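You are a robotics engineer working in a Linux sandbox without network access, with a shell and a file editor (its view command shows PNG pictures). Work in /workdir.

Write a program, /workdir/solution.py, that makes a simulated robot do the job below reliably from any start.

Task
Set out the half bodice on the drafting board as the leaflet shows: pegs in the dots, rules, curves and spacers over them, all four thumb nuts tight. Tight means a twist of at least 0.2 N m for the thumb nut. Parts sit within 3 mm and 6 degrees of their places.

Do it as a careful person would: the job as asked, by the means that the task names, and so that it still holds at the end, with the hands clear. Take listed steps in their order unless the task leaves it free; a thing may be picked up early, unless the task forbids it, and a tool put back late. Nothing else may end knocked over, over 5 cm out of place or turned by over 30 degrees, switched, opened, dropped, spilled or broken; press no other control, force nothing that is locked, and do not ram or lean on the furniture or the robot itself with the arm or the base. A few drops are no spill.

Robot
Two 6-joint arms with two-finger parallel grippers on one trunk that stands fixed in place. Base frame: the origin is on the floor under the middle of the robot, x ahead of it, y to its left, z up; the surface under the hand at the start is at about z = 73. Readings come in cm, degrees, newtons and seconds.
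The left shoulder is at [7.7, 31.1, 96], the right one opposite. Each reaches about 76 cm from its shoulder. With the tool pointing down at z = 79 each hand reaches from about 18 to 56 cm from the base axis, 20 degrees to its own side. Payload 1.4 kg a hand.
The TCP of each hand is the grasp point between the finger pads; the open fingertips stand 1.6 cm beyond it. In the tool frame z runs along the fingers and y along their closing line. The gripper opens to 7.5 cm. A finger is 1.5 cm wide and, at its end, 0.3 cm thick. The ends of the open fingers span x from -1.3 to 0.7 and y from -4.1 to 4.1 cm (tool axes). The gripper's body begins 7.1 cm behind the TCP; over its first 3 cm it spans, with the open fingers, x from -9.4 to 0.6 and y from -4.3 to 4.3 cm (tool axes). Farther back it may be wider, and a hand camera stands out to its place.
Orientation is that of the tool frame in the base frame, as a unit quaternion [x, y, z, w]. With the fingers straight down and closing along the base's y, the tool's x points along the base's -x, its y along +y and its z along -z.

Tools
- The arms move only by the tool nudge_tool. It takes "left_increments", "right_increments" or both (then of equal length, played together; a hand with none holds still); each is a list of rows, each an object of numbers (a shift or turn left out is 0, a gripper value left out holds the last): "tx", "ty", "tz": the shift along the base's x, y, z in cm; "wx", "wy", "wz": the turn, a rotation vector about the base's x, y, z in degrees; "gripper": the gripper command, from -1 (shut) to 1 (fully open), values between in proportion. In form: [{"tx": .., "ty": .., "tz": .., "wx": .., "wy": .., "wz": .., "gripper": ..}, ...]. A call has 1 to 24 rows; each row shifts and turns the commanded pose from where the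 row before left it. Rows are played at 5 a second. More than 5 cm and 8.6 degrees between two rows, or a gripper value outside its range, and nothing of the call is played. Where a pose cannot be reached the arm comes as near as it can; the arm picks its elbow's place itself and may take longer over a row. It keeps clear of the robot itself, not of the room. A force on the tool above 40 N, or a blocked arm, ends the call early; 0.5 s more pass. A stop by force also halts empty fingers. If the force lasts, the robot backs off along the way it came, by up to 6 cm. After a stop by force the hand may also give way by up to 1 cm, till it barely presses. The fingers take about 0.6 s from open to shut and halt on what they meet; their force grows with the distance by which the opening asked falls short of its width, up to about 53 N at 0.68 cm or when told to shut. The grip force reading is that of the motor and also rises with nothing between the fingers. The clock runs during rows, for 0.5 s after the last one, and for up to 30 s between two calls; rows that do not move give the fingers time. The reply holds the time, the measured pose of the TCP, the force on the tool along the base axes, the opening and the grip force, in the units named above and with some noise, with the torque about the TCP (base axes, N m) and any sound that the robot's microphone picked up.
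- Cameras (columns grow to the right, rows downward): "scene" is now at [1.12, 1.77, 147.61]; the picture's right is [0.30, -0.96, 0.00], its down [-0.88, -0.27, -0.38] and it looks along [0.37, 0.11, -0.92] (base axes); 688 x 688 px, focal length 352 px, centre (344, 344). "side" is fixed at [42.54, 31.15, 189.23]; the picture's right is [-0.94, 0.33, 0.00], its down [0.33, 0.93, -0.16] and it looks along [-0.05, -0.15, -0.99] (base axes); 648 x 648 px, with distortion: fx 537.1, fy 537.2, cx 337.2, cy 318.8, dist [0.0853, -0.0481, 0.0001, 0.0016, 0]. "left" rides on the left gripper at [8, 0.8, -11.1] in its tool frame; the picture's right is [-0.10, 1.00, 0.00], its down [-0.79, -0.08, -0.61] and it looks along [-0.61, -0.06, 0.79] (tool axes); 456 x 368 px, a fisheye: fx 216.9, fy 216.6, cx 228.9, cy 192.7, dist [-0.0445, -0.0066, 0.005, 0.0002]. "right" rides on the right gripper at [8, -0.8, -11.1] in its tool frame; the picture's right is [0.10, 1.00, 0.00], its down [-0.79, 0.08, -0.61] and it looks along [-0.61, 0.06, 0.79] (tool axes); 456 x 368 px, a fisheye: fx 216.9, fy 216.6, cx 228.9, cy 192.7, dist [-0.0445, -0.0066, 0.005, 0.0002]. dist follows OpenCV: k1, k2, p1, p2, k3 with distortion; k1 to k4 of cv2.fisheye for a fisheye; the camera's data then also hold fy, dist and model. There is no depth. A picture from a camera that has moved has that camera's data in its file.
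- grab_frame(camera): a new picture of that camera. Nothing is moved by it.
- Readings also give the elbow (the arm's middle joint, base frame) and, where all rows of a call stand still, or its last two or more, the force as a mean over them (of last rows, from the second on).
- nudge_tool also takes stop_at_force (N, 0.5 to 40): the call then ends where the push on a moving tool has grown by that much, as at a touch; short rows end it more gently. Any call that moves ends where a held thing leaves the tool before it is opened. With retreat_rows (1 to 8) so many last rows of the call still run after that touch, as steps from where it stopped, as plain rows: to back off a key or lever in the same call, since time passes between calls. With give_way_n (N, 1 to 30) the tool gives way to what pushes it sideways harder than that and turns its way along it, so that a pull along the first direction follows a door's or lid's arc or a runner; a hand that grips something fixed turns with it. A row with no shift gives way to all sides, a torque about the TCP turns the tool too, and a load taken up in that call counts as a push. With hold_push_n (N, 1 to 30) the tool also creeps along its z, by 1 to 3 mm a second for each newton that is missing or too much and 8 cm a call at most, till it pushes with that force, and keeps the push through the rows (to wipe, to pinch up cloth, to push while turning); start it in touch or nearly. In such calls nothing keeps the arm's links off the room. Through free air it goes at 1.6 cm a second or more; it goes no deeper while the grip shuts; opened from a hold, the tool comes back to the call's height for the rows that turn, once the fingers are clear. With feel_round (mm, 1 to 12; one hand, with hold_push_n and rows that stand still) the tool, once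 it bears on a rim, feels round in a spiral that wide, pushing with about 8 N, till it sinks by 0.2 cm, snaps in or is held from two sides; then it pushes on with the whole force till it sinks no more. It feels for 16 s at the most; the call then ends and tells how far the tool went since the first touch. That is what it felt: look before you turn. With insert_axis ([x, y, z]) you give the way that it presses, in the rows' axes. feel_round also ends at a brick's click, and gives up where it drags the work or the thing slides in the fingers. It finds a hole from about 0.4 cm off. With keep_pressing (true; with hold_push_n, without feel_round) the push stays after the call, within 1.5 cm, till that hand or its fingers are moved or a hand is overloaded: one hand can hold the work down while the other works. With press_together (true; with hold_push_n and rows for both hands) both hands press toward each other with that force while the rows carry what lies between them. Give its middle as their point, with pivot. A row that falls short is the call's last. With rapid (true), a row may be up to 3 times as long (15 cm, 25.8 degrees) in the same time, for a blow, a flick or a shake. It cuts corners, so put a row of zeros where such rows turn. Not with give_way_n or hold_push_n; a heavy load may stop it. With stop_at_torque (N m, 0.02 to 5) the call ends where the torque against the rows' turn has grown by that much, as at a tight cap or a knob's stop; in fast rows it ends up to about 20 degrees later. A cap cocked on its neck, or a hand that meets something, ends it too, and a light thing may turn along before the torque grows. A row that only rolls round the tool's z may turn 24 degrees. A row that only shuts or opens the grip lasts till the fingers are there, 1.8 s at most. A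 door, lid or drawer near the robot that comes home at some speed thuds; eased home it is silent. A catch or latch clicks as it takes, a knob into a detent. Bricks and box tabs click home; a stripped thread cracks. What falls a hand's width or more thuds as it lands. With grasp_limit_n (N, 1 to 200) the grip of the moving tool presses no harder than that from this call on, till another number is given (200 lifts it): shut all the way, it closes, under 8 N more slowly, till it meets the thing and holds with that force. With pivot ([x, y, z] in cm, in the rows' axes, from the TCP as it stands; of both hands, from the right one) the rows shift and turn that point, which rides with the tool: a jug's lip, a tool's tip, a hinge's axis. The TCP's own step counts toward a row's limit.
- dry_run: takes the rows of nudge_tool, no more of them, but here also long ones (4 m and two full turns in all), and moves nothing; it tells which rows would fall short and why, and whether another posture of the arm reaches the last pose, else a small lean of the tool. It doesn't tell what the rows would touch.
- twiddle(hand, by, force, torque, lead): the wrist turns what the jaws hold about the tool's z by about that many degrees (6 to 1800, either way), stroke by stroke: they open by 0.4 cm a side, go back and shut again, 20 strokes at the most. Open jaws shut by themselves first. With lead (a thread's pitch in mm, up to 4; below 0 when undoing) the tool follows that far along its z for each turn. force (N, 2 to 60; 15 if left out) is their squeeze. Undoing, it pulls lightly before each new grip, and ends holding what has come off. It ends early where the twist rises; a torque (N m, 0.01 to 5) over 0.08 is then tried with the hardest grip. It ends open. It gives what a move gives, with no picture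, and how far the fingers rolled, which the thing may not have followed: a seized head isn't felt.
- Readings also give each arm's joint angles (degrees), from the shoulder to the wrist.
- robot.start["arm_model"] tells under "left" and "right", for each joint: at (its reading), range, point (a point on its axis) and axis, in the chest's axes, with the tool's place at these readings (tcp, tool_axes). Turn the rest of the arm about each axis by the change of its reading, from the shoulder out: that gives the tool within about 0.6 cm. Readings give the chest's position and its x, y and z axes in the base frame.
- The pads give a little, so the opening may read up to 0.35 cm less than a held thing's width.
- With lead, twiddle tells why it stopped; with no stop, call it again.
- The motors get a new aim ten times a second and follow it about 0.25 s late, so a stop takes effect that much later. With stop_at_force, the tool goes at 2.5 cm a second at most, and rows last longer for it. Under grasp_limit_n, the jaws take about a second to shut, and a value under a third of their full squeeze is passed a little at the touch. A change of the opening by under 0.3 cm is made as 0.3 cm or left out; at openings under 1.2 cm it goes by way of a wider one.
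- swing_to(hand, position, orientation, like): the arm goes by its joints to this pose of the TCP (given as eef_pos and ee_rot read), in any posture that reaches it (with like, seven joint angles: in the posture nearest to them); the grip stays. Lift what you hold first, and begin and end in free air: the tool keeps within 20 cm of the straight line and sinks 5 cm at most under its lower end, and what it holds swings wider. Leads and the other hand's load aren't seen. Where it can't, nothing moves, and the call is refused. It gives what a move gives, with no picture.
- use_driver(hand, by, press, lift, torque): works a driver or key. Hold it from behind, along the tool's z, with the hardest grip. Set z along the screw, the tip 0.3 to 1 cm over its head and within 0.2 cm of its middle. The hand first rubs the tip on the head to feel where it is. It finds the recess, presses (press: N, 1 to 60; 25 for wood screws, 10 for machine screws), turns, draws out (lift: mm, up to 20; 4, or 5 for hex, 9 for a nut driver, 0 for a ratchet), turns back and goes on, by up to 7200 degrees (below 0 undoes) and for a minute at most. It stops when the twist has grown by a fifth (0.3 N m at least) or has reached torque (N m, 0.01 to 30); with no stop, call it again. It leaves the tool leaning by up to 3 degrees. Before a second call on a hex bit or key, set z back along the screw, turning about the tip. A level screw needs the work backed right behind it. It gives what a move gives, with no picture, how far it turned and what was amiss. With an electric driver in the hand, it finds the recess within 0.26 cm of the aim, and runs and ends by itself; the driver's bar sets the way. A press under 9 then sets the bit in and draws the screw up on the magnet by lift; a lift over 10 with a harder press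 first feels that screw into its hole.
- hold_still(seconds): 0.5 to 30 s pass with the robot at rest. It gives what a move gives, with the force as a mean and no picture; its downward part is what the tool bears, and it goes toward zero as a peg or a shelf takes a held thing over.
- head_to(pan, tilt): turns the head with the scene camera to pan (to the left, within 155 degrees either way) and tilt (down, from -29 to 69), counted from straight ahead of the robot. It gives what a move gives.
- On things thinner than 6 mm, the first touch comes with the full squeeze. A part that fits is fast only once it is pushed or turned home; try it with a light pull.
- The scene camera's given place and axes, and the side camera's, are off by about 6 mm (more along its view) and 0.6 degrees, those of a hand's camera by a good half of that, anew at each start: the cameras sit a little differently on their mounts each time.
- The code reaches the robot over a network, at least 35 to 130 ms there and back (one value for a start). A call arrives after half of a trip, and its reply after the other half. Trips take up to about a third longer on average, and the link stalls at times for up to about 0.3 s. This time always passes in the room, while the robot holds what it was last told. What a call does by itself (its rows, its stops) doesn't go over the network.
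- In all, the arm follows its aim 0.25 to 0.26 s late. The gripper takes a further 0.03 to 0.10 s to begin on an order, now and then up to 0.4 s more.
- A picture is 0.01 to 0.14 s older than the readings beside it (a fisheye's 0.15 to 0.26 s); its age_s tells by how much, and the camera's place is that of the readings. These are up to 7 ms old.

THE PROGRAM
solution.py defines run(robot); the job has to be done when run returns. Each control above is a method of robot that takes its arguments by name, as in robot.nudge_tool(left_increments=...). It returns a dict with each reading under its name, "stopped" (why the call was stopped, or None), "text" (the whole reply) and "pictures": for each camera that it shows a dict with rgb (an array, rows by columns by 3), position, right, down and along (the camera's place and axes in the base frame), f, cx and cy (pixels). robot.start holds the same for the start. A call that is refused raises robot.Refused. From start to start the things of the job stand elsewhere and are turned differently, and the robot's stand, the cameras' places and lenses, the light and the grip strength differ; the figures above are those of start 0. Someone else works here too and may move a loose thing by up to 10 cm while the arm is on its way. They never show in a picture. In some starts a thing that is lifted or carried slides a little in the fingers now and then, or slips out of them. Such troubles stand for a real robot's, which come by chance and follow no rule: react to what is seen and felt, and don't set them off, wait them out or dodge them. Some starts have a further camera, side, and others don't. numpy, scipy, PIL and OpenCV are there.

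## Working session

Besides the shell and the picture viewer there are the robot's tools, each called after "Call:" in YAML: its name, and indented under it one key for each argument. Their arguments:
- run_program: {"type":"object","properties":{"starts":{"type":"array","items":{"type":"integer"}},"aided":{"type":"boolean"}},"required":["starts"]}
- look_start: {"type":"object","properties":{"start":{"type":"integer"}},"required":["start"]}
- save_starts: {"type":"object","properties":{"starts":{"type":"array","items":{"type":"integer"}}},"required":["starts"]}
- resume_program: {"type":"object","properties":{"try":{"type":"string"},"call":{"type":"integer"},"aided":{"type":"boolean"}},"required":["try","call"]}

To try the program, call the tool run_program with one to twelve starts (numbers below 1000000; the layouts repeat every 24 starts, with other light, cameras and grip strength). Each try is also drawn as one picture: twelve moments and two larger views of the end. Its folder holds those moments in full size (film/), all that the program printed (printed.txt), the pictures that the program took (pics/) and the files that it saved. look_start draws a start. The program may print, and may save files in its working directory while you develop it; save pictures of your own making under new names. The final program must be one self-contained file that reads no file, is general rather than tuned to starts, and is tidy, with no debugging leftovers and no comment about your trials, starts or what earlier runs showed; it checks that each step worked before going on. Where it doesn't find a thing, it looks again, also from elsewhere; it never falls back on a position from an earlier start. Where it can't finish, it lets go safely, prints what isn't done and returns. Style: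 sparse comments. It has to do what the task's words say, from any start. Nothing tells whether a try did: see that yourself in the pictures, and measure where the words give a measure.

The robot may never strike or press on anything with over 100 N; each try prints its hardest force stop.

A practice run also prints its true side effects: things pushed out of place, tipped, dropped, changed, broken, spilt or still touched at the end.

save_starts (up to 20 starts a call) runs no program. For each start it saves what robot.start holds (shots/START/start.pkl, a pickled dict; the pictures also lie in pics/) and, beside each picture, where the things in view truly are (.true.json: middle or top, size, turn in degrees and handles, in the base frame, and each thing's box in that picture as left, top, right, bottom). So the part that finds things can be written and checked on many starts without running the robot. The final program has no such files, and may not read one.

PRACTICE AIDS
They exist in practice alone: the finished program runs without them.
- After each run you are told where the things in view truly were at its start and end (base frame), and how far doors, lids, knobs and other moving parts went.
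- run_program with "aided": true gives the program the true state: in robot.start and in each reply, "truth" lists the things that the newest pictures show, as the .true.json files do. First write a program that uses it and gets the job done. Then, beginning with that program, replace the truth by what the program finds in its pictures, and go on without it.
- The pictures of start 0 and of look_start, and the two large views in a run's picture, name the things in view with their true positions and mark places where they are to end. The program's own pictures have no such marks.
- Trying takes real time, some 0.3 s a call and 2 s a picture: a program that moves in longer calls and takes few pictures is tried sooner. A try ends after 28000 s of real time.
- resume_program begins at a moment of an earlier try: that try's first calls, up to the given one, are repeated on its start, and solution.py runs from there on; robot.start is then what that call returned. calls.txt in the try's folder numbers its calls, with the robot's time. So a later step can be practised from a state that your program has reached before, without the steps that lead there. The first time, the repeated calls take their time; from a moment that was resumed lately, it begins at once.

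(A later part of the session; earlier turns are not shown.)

```bash
cd /workdir && cat src/f_table.py
```

```text
# ---------------------------------------------------------------- what stands where

WORK_AREA = ((14, 82), (-55, 84))
LEAFLET = box(6.0, 22.0) + (5.2, 0, 0)
LEAFLET_TOP = TABLE + 36
CARRY = TOP + 6.0


class Thing:
    def __init__(self, name, shape, pose=None):
        self.name, self.shape, self.pose = name, shape, pose
        self.lifted, self.traced, self.place = False, False, None
        self.turned, self.spared, self.tight = 0.0, 0, False


class Relief:
    """Heights of everything on the table, also widened by some margins."""
    STEP, CORNER, MARGINS = 0.2, np.array([-30.0, -90.0]), (0.2, 0.4, 0.6, 1.2)

    def __init__(self, solids):
        z = np.full((650, 1000), TABLE, np.float32)
        for outline, top in sorted(solids, key=lambda solid: solid[1]):
            cells = np.rint(((outline[:, :2] - self.CORNER) / self.STEP - 0.5)[:, ::-1] * 16).astype(np.int32)
            cv2.fillPoly(z, [cells], float(top), shift=4)
        sizes = [2 * round(m / self.STEP) - 1 for m in self.MARGINS]
        self.maps = [cv2.dilate(z, cv2.getStructuringElement(cv2.MORPH_ELLIPSE, (s, s))) for s in sizes]
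        self.maps.append(cv2.morphologyEx(z, cv2.MORPH_OPEN, np.ones((7, 7))))

    def height(self, X, level=-1):
        """The heights under points; with no level given, pins are left out."""
        cell = ((X[..., :2] - self.CORNER) / self.STEP).astype(int)
        return self.maps[level][cell[..., 0].clip(0, 649), cell[..., 1].clip(0, 999)]

    def shown(self, picture, X):
        """Which points the picture shows with nothing in front of them."""
        line = X[..., None, :] + unit(picture.place[:3, 3] - X)[..., None, :] * np.arange(0.6, 3.1, 0.8)[:, None]
        return picture.shows(X) & (self.height(line) < line[..., 2]).all(-1)

    def depth(self, X, level):
        """How deep the deepest of each set of points lies in something."""
        return (self.height(X, level) - X[..., 2]).max(-1)

    def screens(self, T):
        """Whether something stands between the pads at T and the hand camera a little higher up."""
        t = np.linspace(0.1, 0.8, 8)[:, None]
        return self.depth(apply(T, PAD + t * (LENS - PAD)) + 2 * t * UP, -1) > 0

    def crowding(self, T, opening):
        """What it costs to have the hand, and its camera, at each of the poses T; infinite where it would touch something."""
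        tips, roots = apply(T, finger_points(opening, FINGER[:5])), apply(T, finger_points(opening, FINGER[5:]))
        body = apply(T, BODY)
        hit = (self.depth(tips, 0) > 0.25) | (self.depth(roots, 2) > -0.2) | (self.depth(body, 2) > 0.1)
        tight = 4.0 * (self.depth(tips, 1) > 0.25) + 1.5 * (self.depth(tips, 2) > 0.25)
        tight += 2.0 * (self.depth(roots, 3) > -0.5) + 2.0 * (self.depth(body, 3) > -1.5)
        tight += 4.0 * self.screens(T) + 15.0 * behind_plate(apply(T, [LENS]), apply(T, PAD) + ring(0, 1.5, 12)[0]).mean(-1)
        room = off_plate(np.concatenate([roots, body], -2))
        return np.where(hit | (room < 0.3), np.inf, tight + 4 * np.maximum(1.8 - room, 0) ** 2)


def hide_thing(picture, shape, T, margin=0.3):
    X = apply(T, shape.core)
    sizes = 1.2 * picture.f[0] * (shape.width / 2 + margin) / norm(X - picture.place[:3, 3], axis=1)
    for uv, size in zip(np.rint(picture.pixel(X)).astype(int), sizes):
        cv2.circle(picture.open, uv.tolist(), int(size) + 2, 0, -1)


def hide_prism(picture, outline, low, high):
    X = resample(outline, 2.0)[0] * (1, 1, 0)
    picture.hide_hull(np.vstack([X + low * UP, X + high * UP]), 1)


def band(X, D, inside, outside):
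    """Points just inside an outline, which count for it, and just outside, which count against it."""
    out = np.cross(D, UP)
    return np.vstack([X - inside * out, X + outside * out]), np.repeat([1, -1], len(X)) / len(X)


def find_slabs(picture, shape, area, z, yaws=None):
    """Scores and poses of where such a rule or curve may lie at height z, the best first."""
    X, weights = band(shape.outline, shape.ways, 0.45, 0.7)
    layers = [(np.minimum(picture.patches(shape.hue, picture.span(5, z)) / 0.6, 1) - 0.5, X, weights)]
    if yaws is None:
        yaws = rad(np.arange(0, 180 if shape.reversible or shape.lopsided else 360, 3))
    return [(score, levelled(T, z)) for score, T in picture.search(layers, z + 0.7 * THICK, area, yaws) if score > 0.3]


def rim_matcher(pictures, shape):
    """A function that gives the same for a nut or spacer near a pose, by its rims alone: its top may gleam like the table."""
    levels = [np.log(p.rgb.max(2) + 20) / 0.3 if shape is SPACER else p.colour(GOLD) / -15 for p in pictures]

    def match(known, radius, step=0.08):
        steps = np.arange(-radius, radius, step)
        offsets, rims = vec(steps[:, None], steps, 0), []

        def rises(X, D):
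            n = picture.edge_axes(known, X, D)[2]
            uv = picture.pixel(apply(known, X) + offsets[:, :, None])
            rise = picture.sample(level, uv + 1.3 * n) - picture.sample(level, uv - 1.3 * n)
            return np.clip(rise, -1, 1) * picture.sample(picture.open, uv)

        for picture, level in zip(pictures, levels):
            eye = picture.eye(known)
            rims.append(rises(*shape.silhouette(eye)))
            if shape is SPACER:
                rims.append(np.abs(rises(*shape.hole_rims(eye))))
                if len(shape.wall_top(eye)[0]):
                    rims.append(-rises(*shape.wall_top(eye)))
        score = np.concatenate(rims, 2).mean(2).astype(np.float32)
        return [(score[p], shift(offsets[p]) @ known) for p in summits(score, 21, 0.25)]

    return match


def disc_spots(picture, shape, area, z):
    """Where something like a nut or spacer stands out from the ground on nearly all sides."""
    step, radius = 0.15, shape.width / 2
    xs, ys = (np.arange(lo - 3, hi + 3, step) for lo, hi in area)
    uv = picture.pixel(vec(xs[:, None], ys, z + 0.6 * shape.height))
    if shape is SPACER:
        image = -np.log(picture.rgb.max(2) + 10) - 0.5 * np.ptp(picture.rgb, axis=2) / (picture.grey + 15)
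    else:
        image = picture.patches(GOLD, picture.span(5, z))
    view, seen = cv2.GaussianBlur(picture.sample(image, uv), (0, 0), 1.3), picture.sample(picture.open, uv) > 0
    steps = []
    for way in ring(0, 1, 16)[0][:, :2]:
        inner, outer = (-np.rint(way * r / step).astype(int) for r in (0.62 * radius, radius + 0.75))
        steps.append((np.roll(view, inner, (0, 1)) - np.roll(view, outer, (0, 1))) * np.roll(seen, inner, (0, 1)))
    score = cv2.GaussianBlur(np.sort(np.minimum(steps, 0.7), 0)[2:8].mean(0), (0, 0), 1)[20:-20, 20:-20]
    return [shift((xs[i + 20], ys[j + 20], z)) for i, j in summits(score, 21, 0.1, 50)]


def find_discs(picture, shape, area, z):
    match = rim_matcher([picture], shape)
    return best_first(found for T in disc_spots(picture, shape, area, z) for found in match(T, 0.5)[:1])


def best_first(scored):
    return sorted(scored, key=lambda item: -item[0])


def square(T, reach):
    return [(c - reach, c + reach) for c in T[:2, 3]]


def find_leaflet(picture, board):
    y = np.arange(-25, 25.1, 0.5)
    weights = np.where(np.abs(y) < 21.3, 1.0, -1.0) / len(y)
    layers = [(picture.contrast(), np.vstack([vec(0.5, y, 0), vec(-0.7, y, 0)]), np.r_[weights, -weights])]
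    return picture.search(layers, TABLE, ((board[0, 3] + 19, 78), (-20, 50)), rad(np.arange(-24, 25, 1.5)))[0][1]


def find_rack(picture):
    X, weights = band(*resample(RACK, 0.4), 0.6, 1.3)
    layers = [(np.minimum(picture.colour(WOOD, True) / 0.13, 1) - 0.5, X, weights)]
    score, T = picture.search(layers, RACK_TOP - 0.6, WORK_AREA, rad(np.arange(0, 180, 2)))[0]
    return levelled(T, TABLE) if score > 0.35 else None


def polar(arm, T):
    """A tool pose as reach, heading, height, yaw from that heading, tilt and roll."""
    x, y, z = T[:3, 3] - arm.foot * (1, 1, 0)
    heading = np.arctan2(y, x)
    yaw, pitch, roll = Rotation.from_matrix(T[:3, :3] @ about(1, np.pi)).as_euler("ZYX")
    return np.array([np.hypot(x, y), heading, z, wrap(yaw - heading), -pitch, roll])


def from_polar(arm, c):
    r, heading, z, yaw, tilt, roll = np.moveaxis(np.asarray(c, float), -1, 0)
    R = about(2, heading + yaw) @ about(1, -tilt) @ about(0, roll) @ about(1, np.pi)
    return pose(R, vec(r * np.cos(heading), r * np.sin(heading), z) + arm.foot * (1, 1, 0))


class Table:
    """The robot's knowledge of the table, and its ways of moving and looking over it."""

    def __init__(self, robot):
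        self.robot = robot
        self.arms = [Arm(robot, "left"), Arm(robot, "right")]
        self.board = self.leaflet = self.rack = None
        self.scene_error = np.eye(4)
        self.things = []

    def relief(self, *without):
        solids = []
        if self.board is not None:
            solids += [(apply(self.board, BOARD), TOP), (apply(self.leaflet, LEAFLET), LEAFLET_TOP)]
            solids += [(apply(self.board, PEG.outline + STUDS[s]), TOP + STUD_HEIGHT[s]) for s in STUDS]
        if self.rack is not None:
            solids.append((apply(self.rack, RACK), RACK_TOP))
        for thing in self.things:
            if thing not in without and thing.pose is not None:
                X = apply(thing.pose, thing.shape.hull)
                rim = cv2.convexHull(np.float32(X[:, :2]))[:, 0] if thing.shape.round else X[:len(thing.shape.outline)]
                solids.append((rim, X[:, 2].max()))
        return Relief(solids)

    def travel(self, arm, T, opening=None):
        """Swing round the arm's foot to T, drawing in or rising where something is in the way."""
        for other in self.arms:
            if other is not arm and not other.parked and not arm.parked is None:
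                self.park(other)
        arm.parked = False
        a, b = polar(arm, arm.tool), polar(arm, T)
        relief = self.relief(arm.load and arm.load[0])
        fingers = finger_points(max(arm.opening, opening or 0), FINGER[::2])
        carried = fingers[:1] if arm.load is None else apply(arm.load[1], arm.load[0].shape.hull[::5])
        t = np.linspace(0, 1, 41)[:, None]
        hump = np.minimum(1, 4 * np.minimum(t, 1 - t))
        options = []
        for inward, upward in ((0, 0), (0, 3), (4, 1), (-4, 1), (8, 2), (0, 8), (-8, 4), (14, 4), (8, 10), (20, 8)):
            s = t if inward == upward == 0 else np.clip(1.3 * t - 0.15, 0, 1)
            path = from_polar(arm, a + s * (b - a) + np.sin(hump * np.pi / 2) * (-inward, 0, upward, 0, 0, 0))
            hand, load = apply(path, np.vstack([fingers, BODY])), apply(path, carried)
            faults = np.maximum(-slack(arm.solve(path, 1)), 0) + np.maximum(relief.depth(hand, 3) + 1.0, 0)
            faults += np.maximum(relief.depth(load, 3) + 1.0, 0)
            faults += np.maximum(1.2 - np.minimum(off_plate(hand), off_plate(load, PLATE_Z[0] - 1.3)), 0)
            options.append((faults[2:-2].sum() + 0.01 * len(options), path))
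            if options[-1][0] < 0.2:
                break
        q = arm.solve(min(options, key=lambda option: option[0])[1])
        strides = np.abs(deg(np.diff(q, axis=0))) / (4.5, 4.5, 6, 6, 6, 7)
        s = np.r_[0, np.cumsum(strides.max(1) + 1e-6)]
        at = s[-1] * eased(int(1.4 * s[-1]) + 3)
        if not arm.follow(np.stack([np.interp(at, s, joint) for joint in q.T], 1), opening=opening):
            raise Trouble(f"the {arm.hand} arm was stopped on its way: {arm.reply['stopped']}")

    def park(self, arm):
        """Take an arm out of the head camera's way. A load stays over the table."""
        arm.parked = None
        aside = (29, arm.side * rad(85), 97) if arm.load is None else (32, rad(25) * (arm.side > 0), 90)
        self.travel(arm, from_polar(arm, (*aside, 0, 0, 0)))
        arm.parked = True

    def park_all(self):
        for arm in self.arms:
            if not arm.parked:
                self.park(arm)

    def scene(self):
        self.park_all()
        picture = Picture(self.robot.grab_frame(camera="scene")["pictures"]["scene"])
        picture.place = picture.place @ self.scene_error
        u, v = picture.pixel(grid(range(22, 58), range(-35, 65), [TABLE])).astype(int).clip(0, len(picture.grey) - 1).T
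        picture.balance(picture.rgb[v, u])
        hide_prism(picture, box(PLATE_X, PLATE_Y), *PLATE_Z)
        return picture

    def hide_known(self, picture, without=None, only_placed=False):
        for thing in self.things:
            if thing is not without and thing.pose is not None and (thing.place is not None or not only_placed):
                hide_thing(picture, thing.shape, thing.pose)

    def see_board(self, picture, wide=False):
        """The board's pose as this hand picture shows it; None if it is not made out."""
        camera = picture.place
        frame = shift(camera[:3, 3] + 14 * camera[:3, 2])
        doubt, reaches = np.r_[[rad(0.3)] * 3, 0.4, 0.4, 0.15], (7, 4, 2, 1.5)
        if wide:
            picture.aim_at_board(self.board)
            doubt, reaches = np.r_[[rad(4)] * 3, 2, 2, 2], (10, 8, 6, 4, 2, 1.5)
        T, share, count = picture.fit_board(self.board, frame, doubt, reaches)
        T, picture.place = camera @ inv(picture.place) @ T, camera
        picture.quality = share, count  #D
        enough = count > 90 and share > 0.6 if wide else count > 6 and share > 0.5
        return T if enough else None

    def board_in_view(self, arm, T):
        """How much of the board's drawing the hand camera sees from each of the tool poses T."""
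        X = apply(inv(T @ arm.mount) @ self.board, LINES[0][::4])
        uv = Picture(self.robot.start["pictures"][arm.hand]).project(X)
        return ((norm(uv - (228, 140), axis=-1) < 170) & (np.abs(uv[..., 1] - 110) < 100) & (norm(X, axis=-1) < 38)).mean(1)

    def viewpoints(self, arm, count):
        """Poses, as unlike as can be, from which the hand camera sees much of the board."""
        n, rng = 6000, np.random.default_rng(0)
        T = from_polar(arm, rng.uniform((22, -1.1, 84, -1.8, -0.25, 0), (60, 1.3, 91, 1.8, 0.65, 0), (n, 6)))
        q, seen, hand = arm.solve(T, 1), self.board_in_view(arm, T), apply(T, BODY)
        free = (slack(q) > 4) & (self.relief().depth(hand + (4, 0, 0), 3) < -6) & (hand[..., 0].min(1) > PLATE_X + 1)
        good = np.flatnonzero(free & (seen >= min(0.5, np.sort(seen[free])[-60])))
        chosen = [good[np.argmax(seen[good] + 0.02 * T[good, 2, 3] - 0.2 * np.abs(q[good, 5]))]]
        spread = q[good] * (1, 2, 1, 2, 2, 1)
        while len(chosen) < count:
            gaps = norm(spread[:, None] - q[chosen] * (1, 2, 1, 2, 2, 1), axis=2).min(1)
            chosen.append(good[gaps.argmax()])
        return T[chosen]

    def touching_poses(self, arm):
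        """Two poses with the fingertips on the bare board and much of its drawing in view."""
        x, y, yaw = grid(np.arange(-16, 20, 3), np.arange(-9, 13, 3), rad(np.arange(0, 360, 20))).T
        T = self.board @ flat(x, y, 0, yaw) @ hand_over(rad(10))
        costs = pose_costs(arm, self.relief(), T, 4.0) - 8 * self.board_in_view(arm, T)
        first = T[costs.argmin()]
        return first, T[(costs + 10 * (norm((T - first)[:, :3, 3], axis=1) < 5)).argmin()]

    def view_board(self, arm, touching=False):
        view = arm.look()
        seen = self.see_board(view, wide=True)
        if seen is None:
            return []
        view.board, view.touching = inv(view.place) @ seen, touching
        view.tips = [(side, view.fingertip(arm.tool, view.opening, side)) for side in (-1, 1) if not touching]
        return [view]

    def calibrate(self, arm, board_doubt):
        views, agree = [], 0
        for k, T in enumerate(self.viewpoints(arm, 18)):
            self.travel(arm, T, opening=(7.5, 2.5)[k % 2])
            arm.hold()
            views += self.view_board(arm)
            if views:
                board, agree = arm.calibrate(views, self.board, board_doubt)
            if agree >= 10:
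                break
        if agree < 6:
            raise Trouble(f"the {arm.hand} hand's camera does not make out the board")
        given, self.board = self.board, board
        for T in self.touching_poses(arm):
            self.travel(arm, lift(6) @ T, opening=2.5)
            arm.line(lift(0.4) @ T)
            touching = abs(arm.touch(TOP)) < 0.55
            views += self.view_board(arm, touching)
            note("touch", touching, lowest_corner(arm.tool, arm.opening) - TOP, lowest_corner(inv(arm.mount @ views[-1].board), arm.opening), views[-1].quality)  #D
            arm.line(lift(6) @ T, rest=0)
        self.board = arm.calibrate(views, given, board_doubt)[0]
        note("calibrated", [lowest_corner(inv(arm.mount @ v.board), v.opening).round(3) for v in views if v.touching], deg(arm.errors[:6]), arm.errors[17:])  #D

    def move_board(self, board):
        self.board = levelled(board, TOP)
        for thing in self.things:
            if thing.place is not None:
                thing.pose = self.board @ thing.place.pose

    def follow_board(self, picture):
        """Check in a head picture whether the board has been pushed. True if so."""
        everything = picture.open.copy()
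        self.hide_known(picture, only_placed=True)
        doubt = (1e-4, 1e-4, 0.03, 0.5, 0.5, 1e-3)
        fits = [picture.fit_board(self.board, self.board, doubt, (4, 3, 2, 1.5))]
        picture.open = everything
        if fits[0][1] < 0.6:
            guess = picture.find_board(yaw_of(self.board) + rad(np.arange(-40, 41, 2)))
            fits += [picture.fit_board(start, start, doubt, (4, 3, 2, 1.5)) for start in (guess, self.board)]
            fits = fits[1:2] if fits[1][2] > 1.3 * fits[2][2] + 10 else fits[:0]
        note("follow", [f[1:] for f in fits], [norm(apply(f[0], BOARD) - apply(self.board, BOARD), axis=1).max() for f in fits])  #D
        moved = bool(fits) and norm(apply(fits[0][0], BOARD) - apply(self.board, BOARD), axis=1).max() > 0.7
        if moved:
            self.move_board(fits[0][0])
        return moved

    def survey(self):
        """Find the board and the leaflet, calibrate both arms and the head camera on the board."""
        picture = self.scene()
        self.board = picture.find_board(rad(np.arange(0, 360, 2)))
        self.leaflet = find_leaflet(picture, self.board)
        doubt = (1e-4, 1e-4, 0.03, 0.5, 0.5, 1e-3)
        self.board = levelled(picture.fit_board(self.board, self.board, doubt, (4, 3, 2, 1.5))[0], TOP)
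        self.calibrate(self.arms[0], 1.0)
        self.calibrate(self.arms[1], 0.02)
        doubt = np.r_[[rad(0.6)] * 3, 0.6, 0.6, 0.9]
        seen = picture.fit_board(self.board, picture.place, doubt, (8, 6, 4, 2, 1.5))[0]
        self.scene_error = inv(picture.place) @ self.board @ inv(seen) @ picture.place
        picture.place = picture.place @ self.scene_error
        self.leaflet = find_leaflet(picture, self.board)
```

```bash
cd /workdir && cat src/g_plan.py; for s in 96 98 99 103 106 107; do echo == $s; grep -n "Trying" runs/044_start$s/printed.txt | cut -c1-200; done
```

```text
# ---------------------------------------------------------------- choosing grips

TILTS = rad([-20, -10, 0, 10, 20, 28, 35, 42, 48, 51, 54])
NUT_HOLD = 0.55
# The leans in which a round thing may be let go, and what each costs.
LANDINGS = {PEG: {0: 0, 180: 0, 90: 10}, SPACER: {0: 0, 180: 0, 20: 1, 160: 1, 40: 4, 140: 4},
            NUT: {0: 0, 10: 1, 20: 4, 90: 10, 100: 13}}


def hand_over(tilt):
    """The tool's pose with the fingertips on the ground and the pads around the origin."""
    R = pointing(0, tilt)
    middle = R @ (np.interp(deg(tilt), (-22, 0, 45), (TIP_BACK, 0, TIP_FRONT)), 0, TIP_Z)
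    lowest = min((R @ (x, 0, TIP_Z))[2] for x in (TIP_FRONT, TIP_BACK))
    return pose(R, (-middle[0], 0, -lowest))


def grips(shape):
    """Tool poses in the part's frame, and what each costs."""
    hands = np.array([hand_over(tilt) for tilt in TILTS])
    costs = (deg(TILTS) / 22) ** 2 + 1.0 * (TILTS < 0) + 0.5 * np.maximum(deg(TILTS) - 48, 0)
    if shape is PEG:
        return np.vstack([lift(RACK_TOP - PEG_IN_RACK) @ hands, lift(TOP - TABLE + 0.2) @ hands]), np.r_[costs, costs + 8]
    if shape.round:
        short = np.array([0.2, 0.4])
        return np.vstack([hands, shift(vec(-short, 0, 0)) @ hands[-1]]), np.r_[costs, costs[-1] + 15 * short]
    off_centre = norm(shape.spine, axis=1)
    bend = np.abs(np.gradient(np.unwrap(shape.headings))) / 0.5
    by_hole = norm(shape.spine[:, None] - shape.holes, axis=2).min(1)
    k = np.flatnonzero((off_centre < 7) & (bend < 0.25) & (by_hole > 0.9))[::2]
    ways = [0] if shape.reversible else [0, np.pi]
    spots = np.concatenate([flat(*shape.spine[k].T, shape.headings[k] + way) for way in ways])
    spot_costs = np.tile((off_centre[k] / 3) ** 2 + 5 * bend[k] + 0.5 * (by_hole[k] < 2), len(ways))
    return (spots[:, None] @ hands).reshape(-1, 4, 4), (spot_costs[:, None] + costs).ravel()


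def turns(shape):
    """The turns that leave the part looking the same."""
    return flat(0, 0, 0, rad(np.arange(0, 360, 10 if shape.round else 180 if shape.reversible else 360)))


def gape(shape):
    return shape.width + (1.6 if shape is PEG else 1.0)


def pose_costs(arm, relief, T, opening):
    """What it costs to come straight down to each of the poses T."""
    shape, T = T.shape[:-2], T.reshape(-1, 4, 4)
    costs = np.full(len(T), np.inf)
    k = np.flatnonzero(slack(arm.solve(T, 0)) > -8)
    if len(k):
        q = arm.solve(T[k], 2)
        high = lift(np.maximum(CARRY + 1.6 - T[k, 2, 3], 2)) @ T[k]
        over = arm.solve(high, 2)
        room, straight = np.minimum(slack(q), slack(over)), np.maximum(56 - deg(np.minimum(q, over)[:, 2]), 0) / 8
        k, q, room, straight = (a[room > 0] for a in (k, q, room, straight))
    if len(k):
        costs[k] = relief.crowding(T[k], opening) + 3 / (1 + room / 3) + straight + 0.3 * q[:, 5] ** 2 + 2 * q[:, 4] ** 2
    return costs.reshape(shape)


def grip_costs(arm, relief, shape, places, G, opening):
    """For each place of the part and each grip: the cost, and the part's pose turned to suit."""
    turned = places[..., None, :, :] @ turns(shape)
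    costs = pose_costs(arm, relief, turned[..., None, :, :] @ G, opening)
    return costs.min(-2), np.take_along_axis(turned, costs.argmin(-2)[..., None, None], -3)


def round_nut(seat, yaw, grip, height=NUT_HOLD):
    """The tool's pose round a nut that stands at that height over its seat."""
    return flat(*seat[:3, 3], yaw) @ lift(height) @ grip


def turning_room(arm, relief, seat, grip):
    """The longest row of yaws, clockwise, through which the hand can turn a nut."""
    x, y = seat[:2, 3] - arm.foot[:2]
    yaws = np.arctan2(y, x) + rad(np.arange(100, -101, -5))
    T = round_nut(seat, yaws, grip)
    free = np.isfinite(relief.crowding(T, gape(NUT))) & (off_plate(apply(T, BODY)) > 1.3)
    free &= np.minimum(slack(arm.solve(T)), slack(arm.solve(lift(2) @ T))) > 4
    return max((row[good] for row, good in zip(*(np.split(a, np.flatnonzero(~free)) for a in (yaws, free)))), key=len)


def put_costs(arm, relief, shape, goal, G):
    """The same for the goal. A rule may lean on its pins so that the hand clears the plate; a nut needs room to turn."""
    if shape is NUT:
        costs, ends = np.full(len(G), np.inf), np.tile(goal, (len(G), 1, 1))
        for j, grip in enumerate(G):
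            yaws = turning_room(arm, relief, goal, grip)
            if len(yaws) > 6:
                k = np.arange(len(yaws) - 6)
                turned = flat(*goal[:3, 3], yaws[k])
                each = pose_costs(arm, relief, turned @ grip, gape(NUT)) + 0.3 * np.abs(k - max(len(yaws) // 2 - 6, 0))
                costs[j], ends[j] = each.min() + 40 / len(yaws), turned[each.argmin()]
        return costs + (deg(tilt_of(G)) / 8) ** 2, ends
    leans = np.zeros(1) if shape.round else np.array([0, -4, 4, -7, 7])
    first, axis = shape.holes[0], unit(shape.holes[-1] - shape.holes[0])
    goals = goal @ shift(first) @ pose(rot(np.outer(rad(leans), axis))) @ shift(-first)
    costs, ends = grip_costs(arm, relief, shape, goals, G, shape.width + 0.7)
    costs += (leans[:, None] / 4) ** 2 + (deg(tilt_of(G)) / 22) ** 2
    return costs.min(0), ends[costs.argmin(0), np.arange(len(G))]


class Leg:
    """One move of a part: the arm, the tool's pose in the part's frame, the part's pose at both ends.

    It seats the part, lays it down for a new grip ("relay") or drags it with a fingertip to where it can be gripped.
    """

    def __init__(self, kind, cost, arm, grip, start, end):
        self.kind, self.cost, self.arm, self.grip, self.start, self.end = kind, cost, arm, grip, start, end


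def resting_places(board, relief, shape, room=0.0):
    """Bare spots of the board where a part can be laid down for a new grip."""
    yaws = [0] if shape.round else rad(np.arange(0, 180 if shape.reversible else 360, 22.5))
    x, y, yaw = grid(np.arange(-15, 20, 2.5), np.arange(-6, 10, 2.5), yaws).T
    places = board @ flat(x, y, 0, yaw)
    X = apply(places, np.vstack([shape.outline[::2], shape.holes, ring(0, room, 12)[0]]))
    dots = norm(places[:, None, :3, 3] - apply(board, list(DOTS.values())), axis=2).min(1)
    return places[(relief.depth(X, 3) < 0.1) & (dots > shape.round * (room + 1.5))]


def side_costs(arm, relief, shape, T):
    """The costs of tool poses round a thing that lies askew, and how far each has to be raised off the ground."""
    rise = np.maximum(relief.depth(apply(T, finger_points(gape(shape), FINGER[:1])), 0), 0)
    usable = (np.abs(T[..., 2, 1]) < 0.05) & (np.abs(deg(tilt_of(T)) - 5) < 48) & (rise < 0.45)
    costs = np.full(rise.shape, np.inf)
    costs[usable] = pose_costs(arm, relief, (lift(rise) @ T)[usable], gape(shape)) + ((deg(tilt_of(T[usable])) - 5) / 30) ** 2
    return costs, rise


def rightings(arms, relief, board, thing):
    """Ways to turn a round thing about the jaws' closing line and lay it on the board: upright, or on its side for a second turn."""
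    shape = thing.shape
    offset, pitch = grid((-1.1, 0, 1.1) if shape is PEG else (0,), rad(np.arange(0, 360, 6))).T
    hands = lift(offset) @ shift(shape.middle) @ pose(pointing(0, pitch)) @ shift(-PAD[0])
    starts = thing.pose @ turns(shape)
    spots = resting_places(board, relief, shape, 2.0)
    spots = (spots[::len(spots) // 24 + 1, None] @ turns(shape)[::2]).reshape(-1, 4, 4)
    steep = shift(shape.middle) @ pose(pointing(0, rad(-42))) @ shift(-PAD[0])
    for lean, penalty in LANDINGS[shape].items() if len(spots) else ():
        ends = spots @ tipped(shape, rad(lean))
        if penalty >= 10:
            penalty += np.min([side_costs(arm, relief, shape, ends @ steep)[0] for arm in arms] + [0 * ends[:, 0, 0] + 30], 0)
        for arm in arms:
            picks, rise = side_costs(arm, relief, shape, starts[:, None] @ hands)
            for j in np.flatnonzero(np.isfinite(picks).any(0)):
                i = picks[:, j].argmin()
                grip = inv(starts[i]) @ lift(rise[i, j]) @ starts[i] @ hands[j]
                for flip in flat(0, 0, 0, np.array([0, np.pi]) if lean % 180 else [0]):
                    puts, clear = side_costs(arm, relief, shape, ends @ flip @ grip)
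                    k = np.argmin(puts + penalty)
                    cost = picks[i, j] + (puts + penalty)[k] + 2 * abs(offset[j]) + 3 * rise[i, j]
                    yield Leg("relay", cost, arm, grip, starts[i], lift(clear[k]) @ ends[k] @ flip)


def plan(arms, relief, board, thing, goal):
    """The first leg of the cheapest way to bring a thing to goal, directly or by way of the board."""
    shape, tumbled = thing.shape, askew(thing.pose)
    if tumbled and shape.round:
        for legs in (rightings(arms, relief, board, thing), drags(arms, relief, thing)):
            best = min(legs, key=lambda leg: leg.cost, default=None)
            if best is not None and np.isfinite(best.cost):
                return best
        return None
    G, own = grips(shape)
    G = lift(0.15 * tumbled) @ G
    picks = {arm: grip_costs(arm, relief, shape, thing.pose, G, gape(shape)) for arm in arms}
    puts = {arm: put_costs(arm, relief, shape, goal, G) for arm in arms}
    legs = []
    for arm in arms:
        costs = own + picks[arm][0] + puts[arm][0] + 40 * tumbled
        k = costs.argmin()
        legs.append(Leg("seat", costs[k], arm, G[k], picks[arm][1][k], puts[arm][1][k]))
    if shape is not PEG and min(leg.cost for leg in legs) > 8:
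        places = resting_places(board, relief, shape)
        onward = np.full(len(places), 60.0)
        for arm in arms:
            costs = own + puts[arm][0]
            k = promising(costs, G)
            if len(k) and len(places):
                onward = np.minimum(onward, (costs[k] + grip_costs(arm, relief, shape, places, G[k], gape(shape))[0]).min(1))
        keep = np.argsort(onward + 0.1 * norm(places[:, :3, 3] - board[:3, 3], axis=1))[:200]
        for arm in arms:
            costs = own + picks[arm][0]
            k = promising(costs, G)
            if len(k) and len(keep):
                there, ends = grip_costs(arm, relief, shape, places[keep], G[k], gape(shape))
                total = 5 + costs[k] + there + onward[keep, None]
                i, j = np.unravel_index(total.argmin(), total.shape)
                legs.append(Leg("relay", total[i, j], arm, G[k[j]], picks[arm][1][k[j]], ends[i, j]))
    best, ease = min(legs, key=lambda leg: leg.cost), min((own + picks[arm][0]).min() for arm in arms)
    if shape is not PEG and (np.isinf(best.cost) or ease > 9 and shape is not NUT):
        drag = min(drags(arms, relief, thing), key=lambda leg: leg.cost, default=best)
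        if drag.cost < ease + 3 or np.isinf(best.cost):
            best, drag.cost = drag, drag.cost + 20
    return best if np.isfinite(best.cost) else None


def drags(arms, relief, thing):
    """Ways to drag a thing over free ground, with the shut fingers' lowest corner on its top."""
    shape, start = thing.shape, thing.pose
    heights = apply(start, shape.hull)[:, 2]
    top = apply(start, shape.middle if shape.round else shape.spine[norm(shape.spine, axis=1).argmin()] + shape.height * UP)
    level = flat(*top[:2], heights.min(), 0) if shape.round else start
    top[2] = heights.max() if shape.round else top[2]
    ways = np.concatenate([ring(0, length, 16)[0] for length in (3, 6, 9)])
    swept = apply(shift(np.linspace(0.2, 1, 9)[:, None, None] * ways) @ level, shape.outline[::2])
    ways = ways[relief.depth(swept, 1).max(0) < 0.1]
    if not len(ways):
        return
    G, own = grips(shape)
    k = np.argsort(own)[:40]
    onward = np.min([own[k] + grip_costs(arm, relief, shape, shift(ways) @ level, G[k], gape(shape))[0] for arm in arms], (0, 2))
    best = np.argsort(onward + 0.1 * norm(ways, axis=1))[:12]
    ways, onward = ways[best], onward[best]
    yaw, lean, spin = rad(grid(np.arange(-90, 91, 15), (15, 25, 35, 43, 50, 56), np.arange(-75, 76, 25))).T
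    for arm in arms:
        R = pointing(np.arctan2(*(top - arm.foot)[1::-1]) + yaw, lean) @ about(2, spin)
        corners = apply(pose(R), finger_points(0, FINGER[:1]))
        weights = np.exp(-20 * corners[..., 2:])
        T = pose(R, top - (weights * corners).sum(1) / weights.sum(1))
        costs = pose_costs(arm, relief, T, 0) + (deg(lean) / 50) ** 2
        k = np.argsort(costs)[:30]
        on_the_way = pose_costs(arm, relief, shift(np.array([0.3, 0.65, 1])[:, None, None, None] * ways[:, None]) @ T[k], 0)
        total = (costs[k] + on_the_way.mean(0)) / 2 + onward[:, None]
        i, j = np.unravel_index(total.argmin(), total.shape)
        yield Leg("drag", total[i, j], arm, inv(start) @ T[k[j]], start, shift(ways[i]) @ start)


def promising(costs, G):
    """The cheapest few grips, no two of them much alike."""
    chosen = []
    for k in np.argsort(costs)[:np.isfinite(costs).sum()]:
        if len(chosen) < 8 and all(norm(G[k, :3, 3] - G[j, :3, 3]) / 2 + norm(G[k, :3, :3] - G[j, :3, :3]) * 2.5 > 1 for j in chosen):
            chosen.append(k)
    return np.array(chosen, int)


== 96
1:Trying again for the thumb nut at the under point: the nut is not where it was.
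== 98
1:Trying again for the thumb nut at the side point: the nut slipped out of the fingers.
2:Trying again for the thumb nut at the nape point: the nut slipped out of the fingers.
3:Trying again for the thumb nut at the under point: the nut is not where it was.
4:Trying again for the thumb nut at the under point: the nut is not where it was.
5:Trying again for the thumb nut at the under point: the fingers came down on something beside the nut.
== 99
1:Trying again for the teal part: the teal slipped out of the fingers.
2:Trying again for the thumb nut at the under point: the nut is not where it was.
3:Trying again for the thumb nut at the under point: the nut is not where it was.
== 103
1:Trying again for the orange part: nothing for the orange part is in sight and in reach.
2:Trying again for the thumb nut at the nape point: the hand could not swing round the nut.
== 106
== 107
1:Trying again for the spacer at the shoulder point: the spacer is not where it was.
2:Trying again for the spacer at the shoulder point: the board is not where it was.
```

```bash
cd /workdir && cat an62.py vn.py; for s in 96 99; do echo == $s; grep -n -B8 -A22 "TROUBLE the nut is not" runs/044_start$s/notes.txt | cut -c1-260 | head -90; done
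```

```text
# redo sight fits with the current code: an62.py run nums
from an47 import *
run=sys.argv[1];G,N,TR=pickle.load(open(f'runs/{run}/notes.pkl','rb'));P=pics(run);ims=[]
for n in map(int,sys.argv[2:]):
    p=Picture(loadpic(P[n]));im=canvas(p,2);im*=230/np.percentile(im,98)
    for tag,m,place,op,nm,T in N:
        if m==n and tag=='sight':
            p.place=place;p.open=cv2.imdecode(op,0);sh=SHP[nm]
            doubt=(rad(0.2),rad(0.2),1e-4 if sh.round else 0.04,0.4,0.4,{NUT:0.2,SPACER:0.1}.get(sh,0.03))
            T2,s,c=fit_part([p],sh,T,flat(*apply(T,sh.middle),yaw_of(T)),doubt,(6,4,2.5,1.5),T[2,3]-.1);print(n,nm,T[:3,3],'%.2f'%s,c,[t['centre'] for t in TR.get(n,[]) if nm in t['name']])
    dots(im,p.pixel(apply(T2,sh.silhouette(p.eye(T2))[0])),2,(255,0,0),1);ims.append(label(im,str(n))[60:560,150:760])
save('v/%s.png'%os.environ.get('O','a'),tile(ims,2))
# view notes: vn.py run [filter] -> v/a.png
from dev import *
SH={**{n:s for n,(s,_) in PARTS.items()},'peg':PEG,'nut':NUT,'spacer':SPACER}
def pics(run):
    G=pickle.load(open(f"runs/{run}/notes.pkl","rb"))[0];F=sorted(glob.glob(f'runs/{run}/pics/*.png'),key=lambda f:int(os.path.basename(f).split('_')[0]))
    return dict(zip(G,F[-len(G):]))
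def show(run,nums,k=2,crop=None,plain=False):
    N=pickle.load(open(f'runs/{run}/notes.pkl','rb'))[1];P=pics(run);ims=[]
    for n in nums:
        if nums and n not in nums: continue
        p=Picture(loadpic(P[n]));im=canvas(p,k);im*=230/np.percentile(im,98)
        for tag,m,place,op,name,T in N:
            if m!=n or T is None or plain: continue
            p.place=place
            if name is None: dots(im,p.pixel(apply(T,np.vstack([LINES[0],DOT_RIMS[0]]))),k,(0,255,0),1 if k>2 else 0)
            else: dots(im,p.pixel(apply(T,SH[name].silhouette(apply(inv(T),place[:3,3]))[0])),k,(255,0,0),1)
        if crop: im=im[crop[1]*k:crop[3]*k,crop[0]*k:crop[2]*k].copy()
        ims.append(label(im,str(n)))
    return ims
OFF=0
if __name__=='__main__':
    import argparse;a=argparse.ArgumentParser();a.add_argument('run');a.add_argument('nums',type=int,nargs='*');a.add_argument('-k',type=int,default=2);a.add_argument('-c',type=int,nargs=4);a.add_argument('-n',type=int,default=2);a.add_argument('-o',type=int,default=0);a.add_argument('-p',action='store_true');a=a.parse_args();OFF=a.o
    save('v/a.png',tile(show(a.run,a.nums,a.k,a.c,a.p),a.n))
== 96
694-c1146 t2154 w3021 back [ 0.13 -0.2   0.54] 2.58
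695-c1154 t2163 w3069 tighten [0.28, 0.36, 0.42, 0.45, 0.45, 0.46, 0.57, 0.59]
696-c1158 t2167 w3073 confirm #1158 nut 0.89 49 True [-0.49  0.05 -0.74] [-0.03 -0.07  0.  ]
697-c1158 t2167 w3073 TRUTH nut []
698-c1158 t2167 w3073 CHECKPOINT
699-c1158 t2167 w3073 PLAN the thumb nut at the under point right relay 28.49 tilt 54.00 54.00 0.00 0.00 [ 16.  73.  58.  -2. -22. -16.] [ 53.  32. 144. -48. -14. -10.]
700-c1163 t2182 w3080 sight #1163 nut 0.84 53 moved [1.91 0.37] 0.00
701-c1165 t2185 w3081 sight #1165 nut 0.41 26 moved [0.58 1.71] 0.00
702:c1165 t2185 w3081 TROUBLE the nut is not where it was
703-c1165 t2185 w3081 CHECKPOINT
704-c1176 t2201 w3090 round #1170 
705-c1176 t2201 w3090 round #1173 
706-c1176 t2201 w3090 round #1176 
707-c1176 t2201 w3090 CHECKPOINT
708-c1176 t2201 w3090 discs [(0.51, array([68.29, -6.91, 73.95]), 0)]
709-c1176 t2201 w3090 FOUND nut [68.29 -6.91 73.95] 73.00 lean 0.00 yaw 0.00
710-c1176 t2201 w3090 TRUTH nut []
711-c1179 t2210 w3095 follow [(np.float64(1.0), 115)] [np.float64(0.030924009678422824)]
712-c1179 t2210 w3095 stock [('nut', array([68.29, -6.91, 73.  ]))]
713-c1179 t2210 w3095 PLAN the thumb nut at the under point right relay 28.53 tilt 54.00 54.00 0.00 0.00 [ 16.  74.  56.  -1. -22. -16.] [ 53.  32. 144. -48. -14. -10.]
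714-c1183 t2220 w3100 sight #1183 nut 0.79 50 moved [-1.03 -0.19] -0.00
715-c1185 t2223 w3101 sight #1185 nut 0.43 27 moved [0.17 0.85] 0.00
716-c1188 t2226 w3103 sight #1188 nut 0.68 43 moved [0.23 0.15] 0.00
717-c1189 t2228 w3104 land [-0.58 -1.99 -0.26]
718-c1192 t2232 w3106 grip nut over -0.08 off [-0.61 -0.72  0.8 ] width 2.70
719-c1197 t2242 w3114 held #1197 nut 0.84 32 [0] moved [ 0.16  0.11 -0.22] [-0.18  0.01 -0.  ]
720-c1199 t2245 w3120 down 0.12 [ 5.11 -0.8 ] [-0.75 -1.49  0.67] [-1.6, -3.1, 6.1]
721-c1200 t2247 w3126 down 0.09 [ 5.4  -0.99] [-0.78 -1.52  0.64] [-1.5, -2.4, 5.2]
722-c1202 t2250 w3131 CHECKPOINT
723-c1202 t2250 w3132 PLAN the thumb nut at the under point left seat 11.33 tilt -20.00 -20.00 0.00 0.00 [-39.  51.  89.  58.  10. -33.] [-25.  21. 136.  37.  14. -49.]
724-c1208 t2271 w3141 sight #1208 nut 0.98 54 moved [-3.82 -3.62] -68.16
== 99
613-c1019 t2042 w2963 TRUTH nut []
614-c1019 t2042 w2963 CHECKPOINT
615-c1019 t2042 w2964 PLAN the thumb nut at the under point right relay 20.44 tilt 48.00 48.00 0.00 0.00 [16. 83. 33. 18.  4.  8.] [ 58.  49.  97. -12.  -0.   5.]
616-c1025 t2058 w2972 sight #1025 nut 0.94 59 moved [ 5.66 -0.42] -0.00
617-c1027 t2061 w2973 sight #1027 nut 0.83 52 moved [2.11 0.84] -0.00
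618-c1030 t2064 w2976 sight #1030 nut 0.86 54 moved [ 0.6  -0.03] 0.00
619-c1033 t2067 w2978 sight #1033 nut 0.89 56 moved [1.53 0.78] 0.00
620-c1036 t2070 w2980 sight #1036 nut 0.33 21 moved [-1.06 -0.78] -0.00
621:c1036 t2070 w2980 TROUBLE the nut is not where it was
622-c1036 t2070 w2980 CHECKPOINT
623-c1045 t2087 w2988 round #1042 
624-c1045 t2087 w2988 round #1045 
625-c1045 t2087 w2988 CHECKPOINT
626-c1045 t2087 w2989 discs [(0.47, array([ 70.67, -12.93,  73.95]), 0)]
627-c1045 t2087 w2989 FOUND nut [ 70.67 -12.93  73.95] 73.00 lean 0.00 yaw 0.00
628-c1045 t2087 w2989 TRUTH nut []
629-c1048 t2095 w2993 follow [(np.float64(0.9603960396039604), 97)] [np.float64(0.04676981848954166)]
630-c1048 t2095 w2993 stock [('nut', array([ 70.67, -12.93,  73.  ]))]
631-c1048 t2095 w2994 PLAN the thumb nut at the under point right relay 19.86 tilt 48.00 48.00 0.00 0.00 [16. 82. 35. 18.  4.  8.] [ 58.  49.  97. -12.  -0.   5.]
632-c1052 t2105 w2998 sight #1052 nut 0.92 58 moved [8.41 1.15] -0.00
633-c1054 t2108 w3000 sight #1054 nut 0.86 54 moved [1.03 0.38] 0.00
634-c1057 t2111 w3002 sight #1057 nut 0.17 11 moved [-0.75 -0.04] 0.00
635:c1057 t2111 w3002 TROUBLE the nut is not where it was
636-c1057 t2111 w3002 CHECKPOINT
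637-c1066 t2128 w3010 round #1063 
638-c1066 t2128 w3010 round #1066 
639-c1066 t2128 w3010 CHECKPOINT
640-c1066 t2128 w3011 discs [(0.42, array([ 70.43, -13.09,  73.95]), 0)]
641-c1066 t2128 w3011 FOUND nut [ 70.43 -13.09  73.95] 73.00 lean 0.00 yaw 0.00
642-c1066 t2128 w3011 TRUTH nut []
643-c1069 t2136 w3015 follow [(np.float64(0.9702970297029703), 98)] [np.float64(0.02770489016895672)]
644-c1069 t2136 w3016 stock [('nut', array([ 70.43, -13.09,  73.  ]))]
645-c1069 t2136 w3016 PLAN the thumb nut at the under point right relay 19.10 tilt 48.00 48.00 0.00 0.00 [15. 81. 38. 16.  4.  8.] [ 58.  49.  97. -12.  -0.   5.]
646-c1073 t2146 w3020 sight #1073 nut 0.89 56 moved [6.37 0.95] -0.00
647-c1075 t2149 w3022 sight #1075 nut 0.86 54 moved [2.94 1.25] 0.00
648-c1078 t2153 w3024 sight #1078 nut 0.60 38 moved [2.51 1.15] 0.00
649-c1081 t2156 w3027 sight #1081 nut 0.71 45 moved [ 1.86 -0.12] -0.00
650-c1084 t2159 w3028 sight #1084 nut 0.90 57 moved [-2.74 -0.53] -0.00
651-c1085 t2162 w3029 land [ 9.06 -0.61 12.85]
652-c1087 t2165 w3030 land [ 4.84 -1.67 10.49]
653-c1089 t2168 w3032 land [ 5.21 -1.44 15.88]
654-c1093 t2174 w3035 grip nut over -0.34 off [-0.84 -6.86  0.99] width 2.59
655-c1098 t2187 w3047 held #1098 nut 0.64 23 [1] moved [-0.83 -0.01  0.01] [-0.2  -6.19  0.01]
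656-c1100 t2191 w3053 down -0.00 [-1.29 -2.83] [-1.85 -1.07  1.17] [-4.0, -6.5, 6.0]
657-c1102 t2194 w3062 CHECKPOINT
```

```bash
cd /workdir && python3 vn.py 044_start99 1025 1033 1036 1054 1057 1078 -k 2 -n 3 -c 100 60 380 300 && cp v/a.png v/b.png && python3 vn.py 044_start96 1163 1165 1183 1185 1188 -k 2 -n 3 -c 100 60 380 300; grep -n -B6 -A12 "TROUBLE" runs/044_start98/notes.txt | cut -c1-220 | tail -75
```

```text
635-c1164 t1990 w2119 round #1164 
636-c1164 t1990 w2119 CHECKPOINT
637-c1164 t1990 w2120 discs [(0.54, array([ 63.22, -19.69,  73.95]), 0), (0.47, array([60.2 , -6.11, 73.95]), 0), (0.47, array([ 73.9 , -20.35,  73.95]), 0)]
638-c1164 t1990 w2120 FOUND nut [ 63.22 -19.69  73.95] 73.00 lean 0.00 yaw 0.00
639-c1164 t1990 w2120 TRUTH nut []
640-c1164 t1990 w2120 FOUND nut [60.2  -6.11 73.95] 73.00 lean 0.00 yaw 0.00
641-c1164 t1990 w2120 TRUTH nut []
642-c1164 t1990 w2120 FOUND nut [ 73.9  -20.35  73.95] 73.00 lean 0.00 yaw 0.00
643-c1164 t1990 w2120 TRUTH nut []
--
757-c1338 t2365 w2830 sight #1338 nut 0.82 45 moved [ 1.87 -1.78] -57.30
758-c1340 t2368 w2831 sight #1340 nut 0.89 49 moved [0.32 0.39] 0.00
759-c1341 t2370 w2832 land [-0.83 -0.93  0.13]
760-c1345 t2376 w2858 grip nut over -0.12 off [-1.03 -1.58  0.19] width 2.60
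761-c1346 t2378 w2863 STOP stopped in row 6 (left hand): the held thing left the tool; the commanded pose is now the measured one
762-c1346 t2378 w2863 SHORT 0 6 ["left joints allow a turn about the tool's z of: [130.0, -110.0]", 'stopped in row 6 (left hand): the held thing left the tool; the commanded pose is now the measured one'] [-38.  28. 107
763:c1346 t2378 w2863 TROUBLE the nut slipped out of the fingers
764-c1346 t2378 w2863 CHECKPOINT
765-c1358 t2400 w2874 round #1351 
766-c1358 t2400 w2874 round #1354 
767-c1358 t2400 w2874 round #1358 
768-c1358 t2400 w2874 CHECKPOINT
769-c1358 t2400 w2876 discs [(0.54, array([32.74,  9.93, 76.15]), 0), (0.24, array([39.72, 13.75, 78.17]), 92), (0.2, array([29.14, 15.03, 77.25]), 180), (0.16, array([38.78, 14.77, 77.25]), 180), (0.14, array([40.83, 14
770-c1358 t2400 w2876 FOUND nut [32.74  9.93 76.15] 75.20 lean 0.00 yaw 0.00
771-c1358 t2400 w2876 TRUTH nut []
772-c1361 t2412 w2881 follow [(np.float64(1.0), 107)] [np.float64(0.18194164703866536)]
773-c1361 t2412 w2881 stock [('nut', array([32.74,  9.93, 75.2 ])), ('nut', array([ 73.9 , -20.35,  73.  ]))]
774-c1361 t2412 w2882 PLAN the thumb nut at the nape point left seat 1.42 tilt 0.00 0.00 0.00 0.00 [-39.  35. 110.  29.  -0.   3.] [ 17.  34. 105.  36.  -1. -23.]
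775-c1365 t2424 w2887 sight #1365 nut 0.85 47 moved [-0.57 -0.63] 0.00
--
818-c1426 t2596 w3458 confirm #1426 nut 0.85 47 True [-0.51  0.19 -0.66] [ 0.08  0.05 -0.  ]
819-c1426 t2596 w3458 TRUTH nut []
820-c1426 t2596 w3458 CHECKPOINT
821-c1426 t2596 w3459 PLAN the thumb nut at the under point right relay 21.75 tilt 54.00 54.00 0.00 0.00 [ 8. 84. 34. 10. -3. -1.] [ 44.  37. 131. -40.  -4.  -1.]
822-c1432 t2612 w3464 sight #1432 nut 0.97 61 moved [11.38  2.34] -0.00
823-c1434 t2615 w3466 sight #1434 nut 0.00 0 moved [0. 0.] 0.00
824:c1434 t2615 w3466 TROUBLE the nut is not where it was
825-c1434 t2615 w3466 CHECKPOINT
826-c1442 t2632 w3473 follow [(np.float64(1.0), 100)] [np.float64(0.1526621185227556)]
827-c1442 t2632 w3474 stock [('nut', array([ 74.16, -19.97,  73.  ]))]
828-c1442 t2632 w3474 PLAN the thumb nut at the under point right relay 22.86 tilt 54.00 54.00 0.00 0.00 [ 8. 86. 30. 12. -2. -1.] [ 44.  37. 131. -40.  -4.  -1.]
829-c1446 t2643 w3478 sight #1446 nut 0.32 20 moved [-33.92  -7.21] -0.00
830-c1446 t2643 w3478 sight #1446 nut 0.00 0 moved [0. 0.] 0.00
831:c1446 t2643 w3478 TROUBLE the nut is not where it was
832-c1446 t2643 w3478 CHECKPOINT
833-c1453 t2654 w3483 round #1450 
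834-c1453 t2654 w3483 round #1453 
835-c1453 t2654 w3483 CHECKPOINT
836-c1453 t2654 w3483 discs [(0.47, array([ 73.96, -20.38,  73.95]), 0)]
837-c1453 t2654 w3483 FOUND nut [ 73.96 -20.38  73.95] 73.00 lean 0.00 yaw 0.00
838-c1453 t2654 w3483 TRUTH nut []
839-c1456 t2662 w3487 follow [(np.float64(1.0), 100)] [np.float64(0.15310767023106145)]
840-c1456 t2662 w3487 stock [('nut', array([ 73.96, -20.38,  73.  ]))]
841-c1456 t2662 w3487 PLAN the thumb nut at the under point right relay 21.88 tilt 54.00 54.00 0.00 0.00 [ 8. 85. 34. 10. -3. -1.] [ 44.  37. 131. -40.  -4.  -1.]
842-c1460 t2672 w3491 sight #1460 nut 0.97 61 moved [10.9   2.34] -0.00
843-c1462 t2675 w3492 sight #1462 nut 0.81 51 moved [-3.25 -0.35] -0.00
844-c1465 t2678 w3494 sight #1465 nut 0.54 34 moved [-0.52  0.24] -0.00
845-c1468 t2681 w3496 sight #1468 nut 0.76 48 moved [2.53 0.42] 0.00
846-c1469 t2683 w3496 land [ 3.02  1.42 -5.18]
847-c1471 t2686 w3497 land [4.68 0.6  7.77]
848-c1473 t2689 w3499 land [11.7   2.29 22.02]
849-c1476 t2693 w3500 SHORT 0 4 ['right hand out of reach, approached as far as the arm can: row 3 (row 3: the arm is stretched; short by 0.5 cm and 0.0 degrees)', "right joints allow a turn about the tool's z of: [40.0,
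850:c1476 t2693 w3500 TROUBLE the fingers came down on something beside the nut
851-c1476 t2693 w3500 CHECKPOINT
852-c1478 t2697 w3501 SHORT 0 4 ['right hand out of reach, approached as far as the arm can: row 1 (row 1: the arm is stretched; short by 0.0 cm and 4.0 degrees)', "right joints allow a turn about the tool's z of: [120.0
853-c1486 t2707 w3507 round #1483 
854-c1486 t2707 w3507 round #1486 
855-c1486 t2707 w3507 CHECKPOINT
856-c1486 t2707 w3507 discs [(0.47, array([ 73.95, -20.38,  73.95]), 0)]
857-c1486 t2707 w3507 FOUND nut [ 73.95 -20.38  73.95] 73.00 lean 0.00 yaw 0.00
858-c1486 t2707 w3507 TRUTH nut []
859-c1489 t2715 w3511 follow [(np.float64(1.0), 100)] [np.float64(0.15648376831208974)]
860-c1489 t2715 w3511 stock [('nut', array([ 73.95, -20.38,  73.  ]))]
861-c1489 t2715 w3511 PLAN the thumb nut at the under point right relay 21.87 tilt 54.00 54.00 0.00 0.00 [ 8. 85. 34. 10. -3. -1.] [ 44.  37. 131. -40.  -4.  -1.]
862-c1493 t2725 w3515 sight #1493 nut 0.95 60 moved [7.16 2.17] -0.00
```

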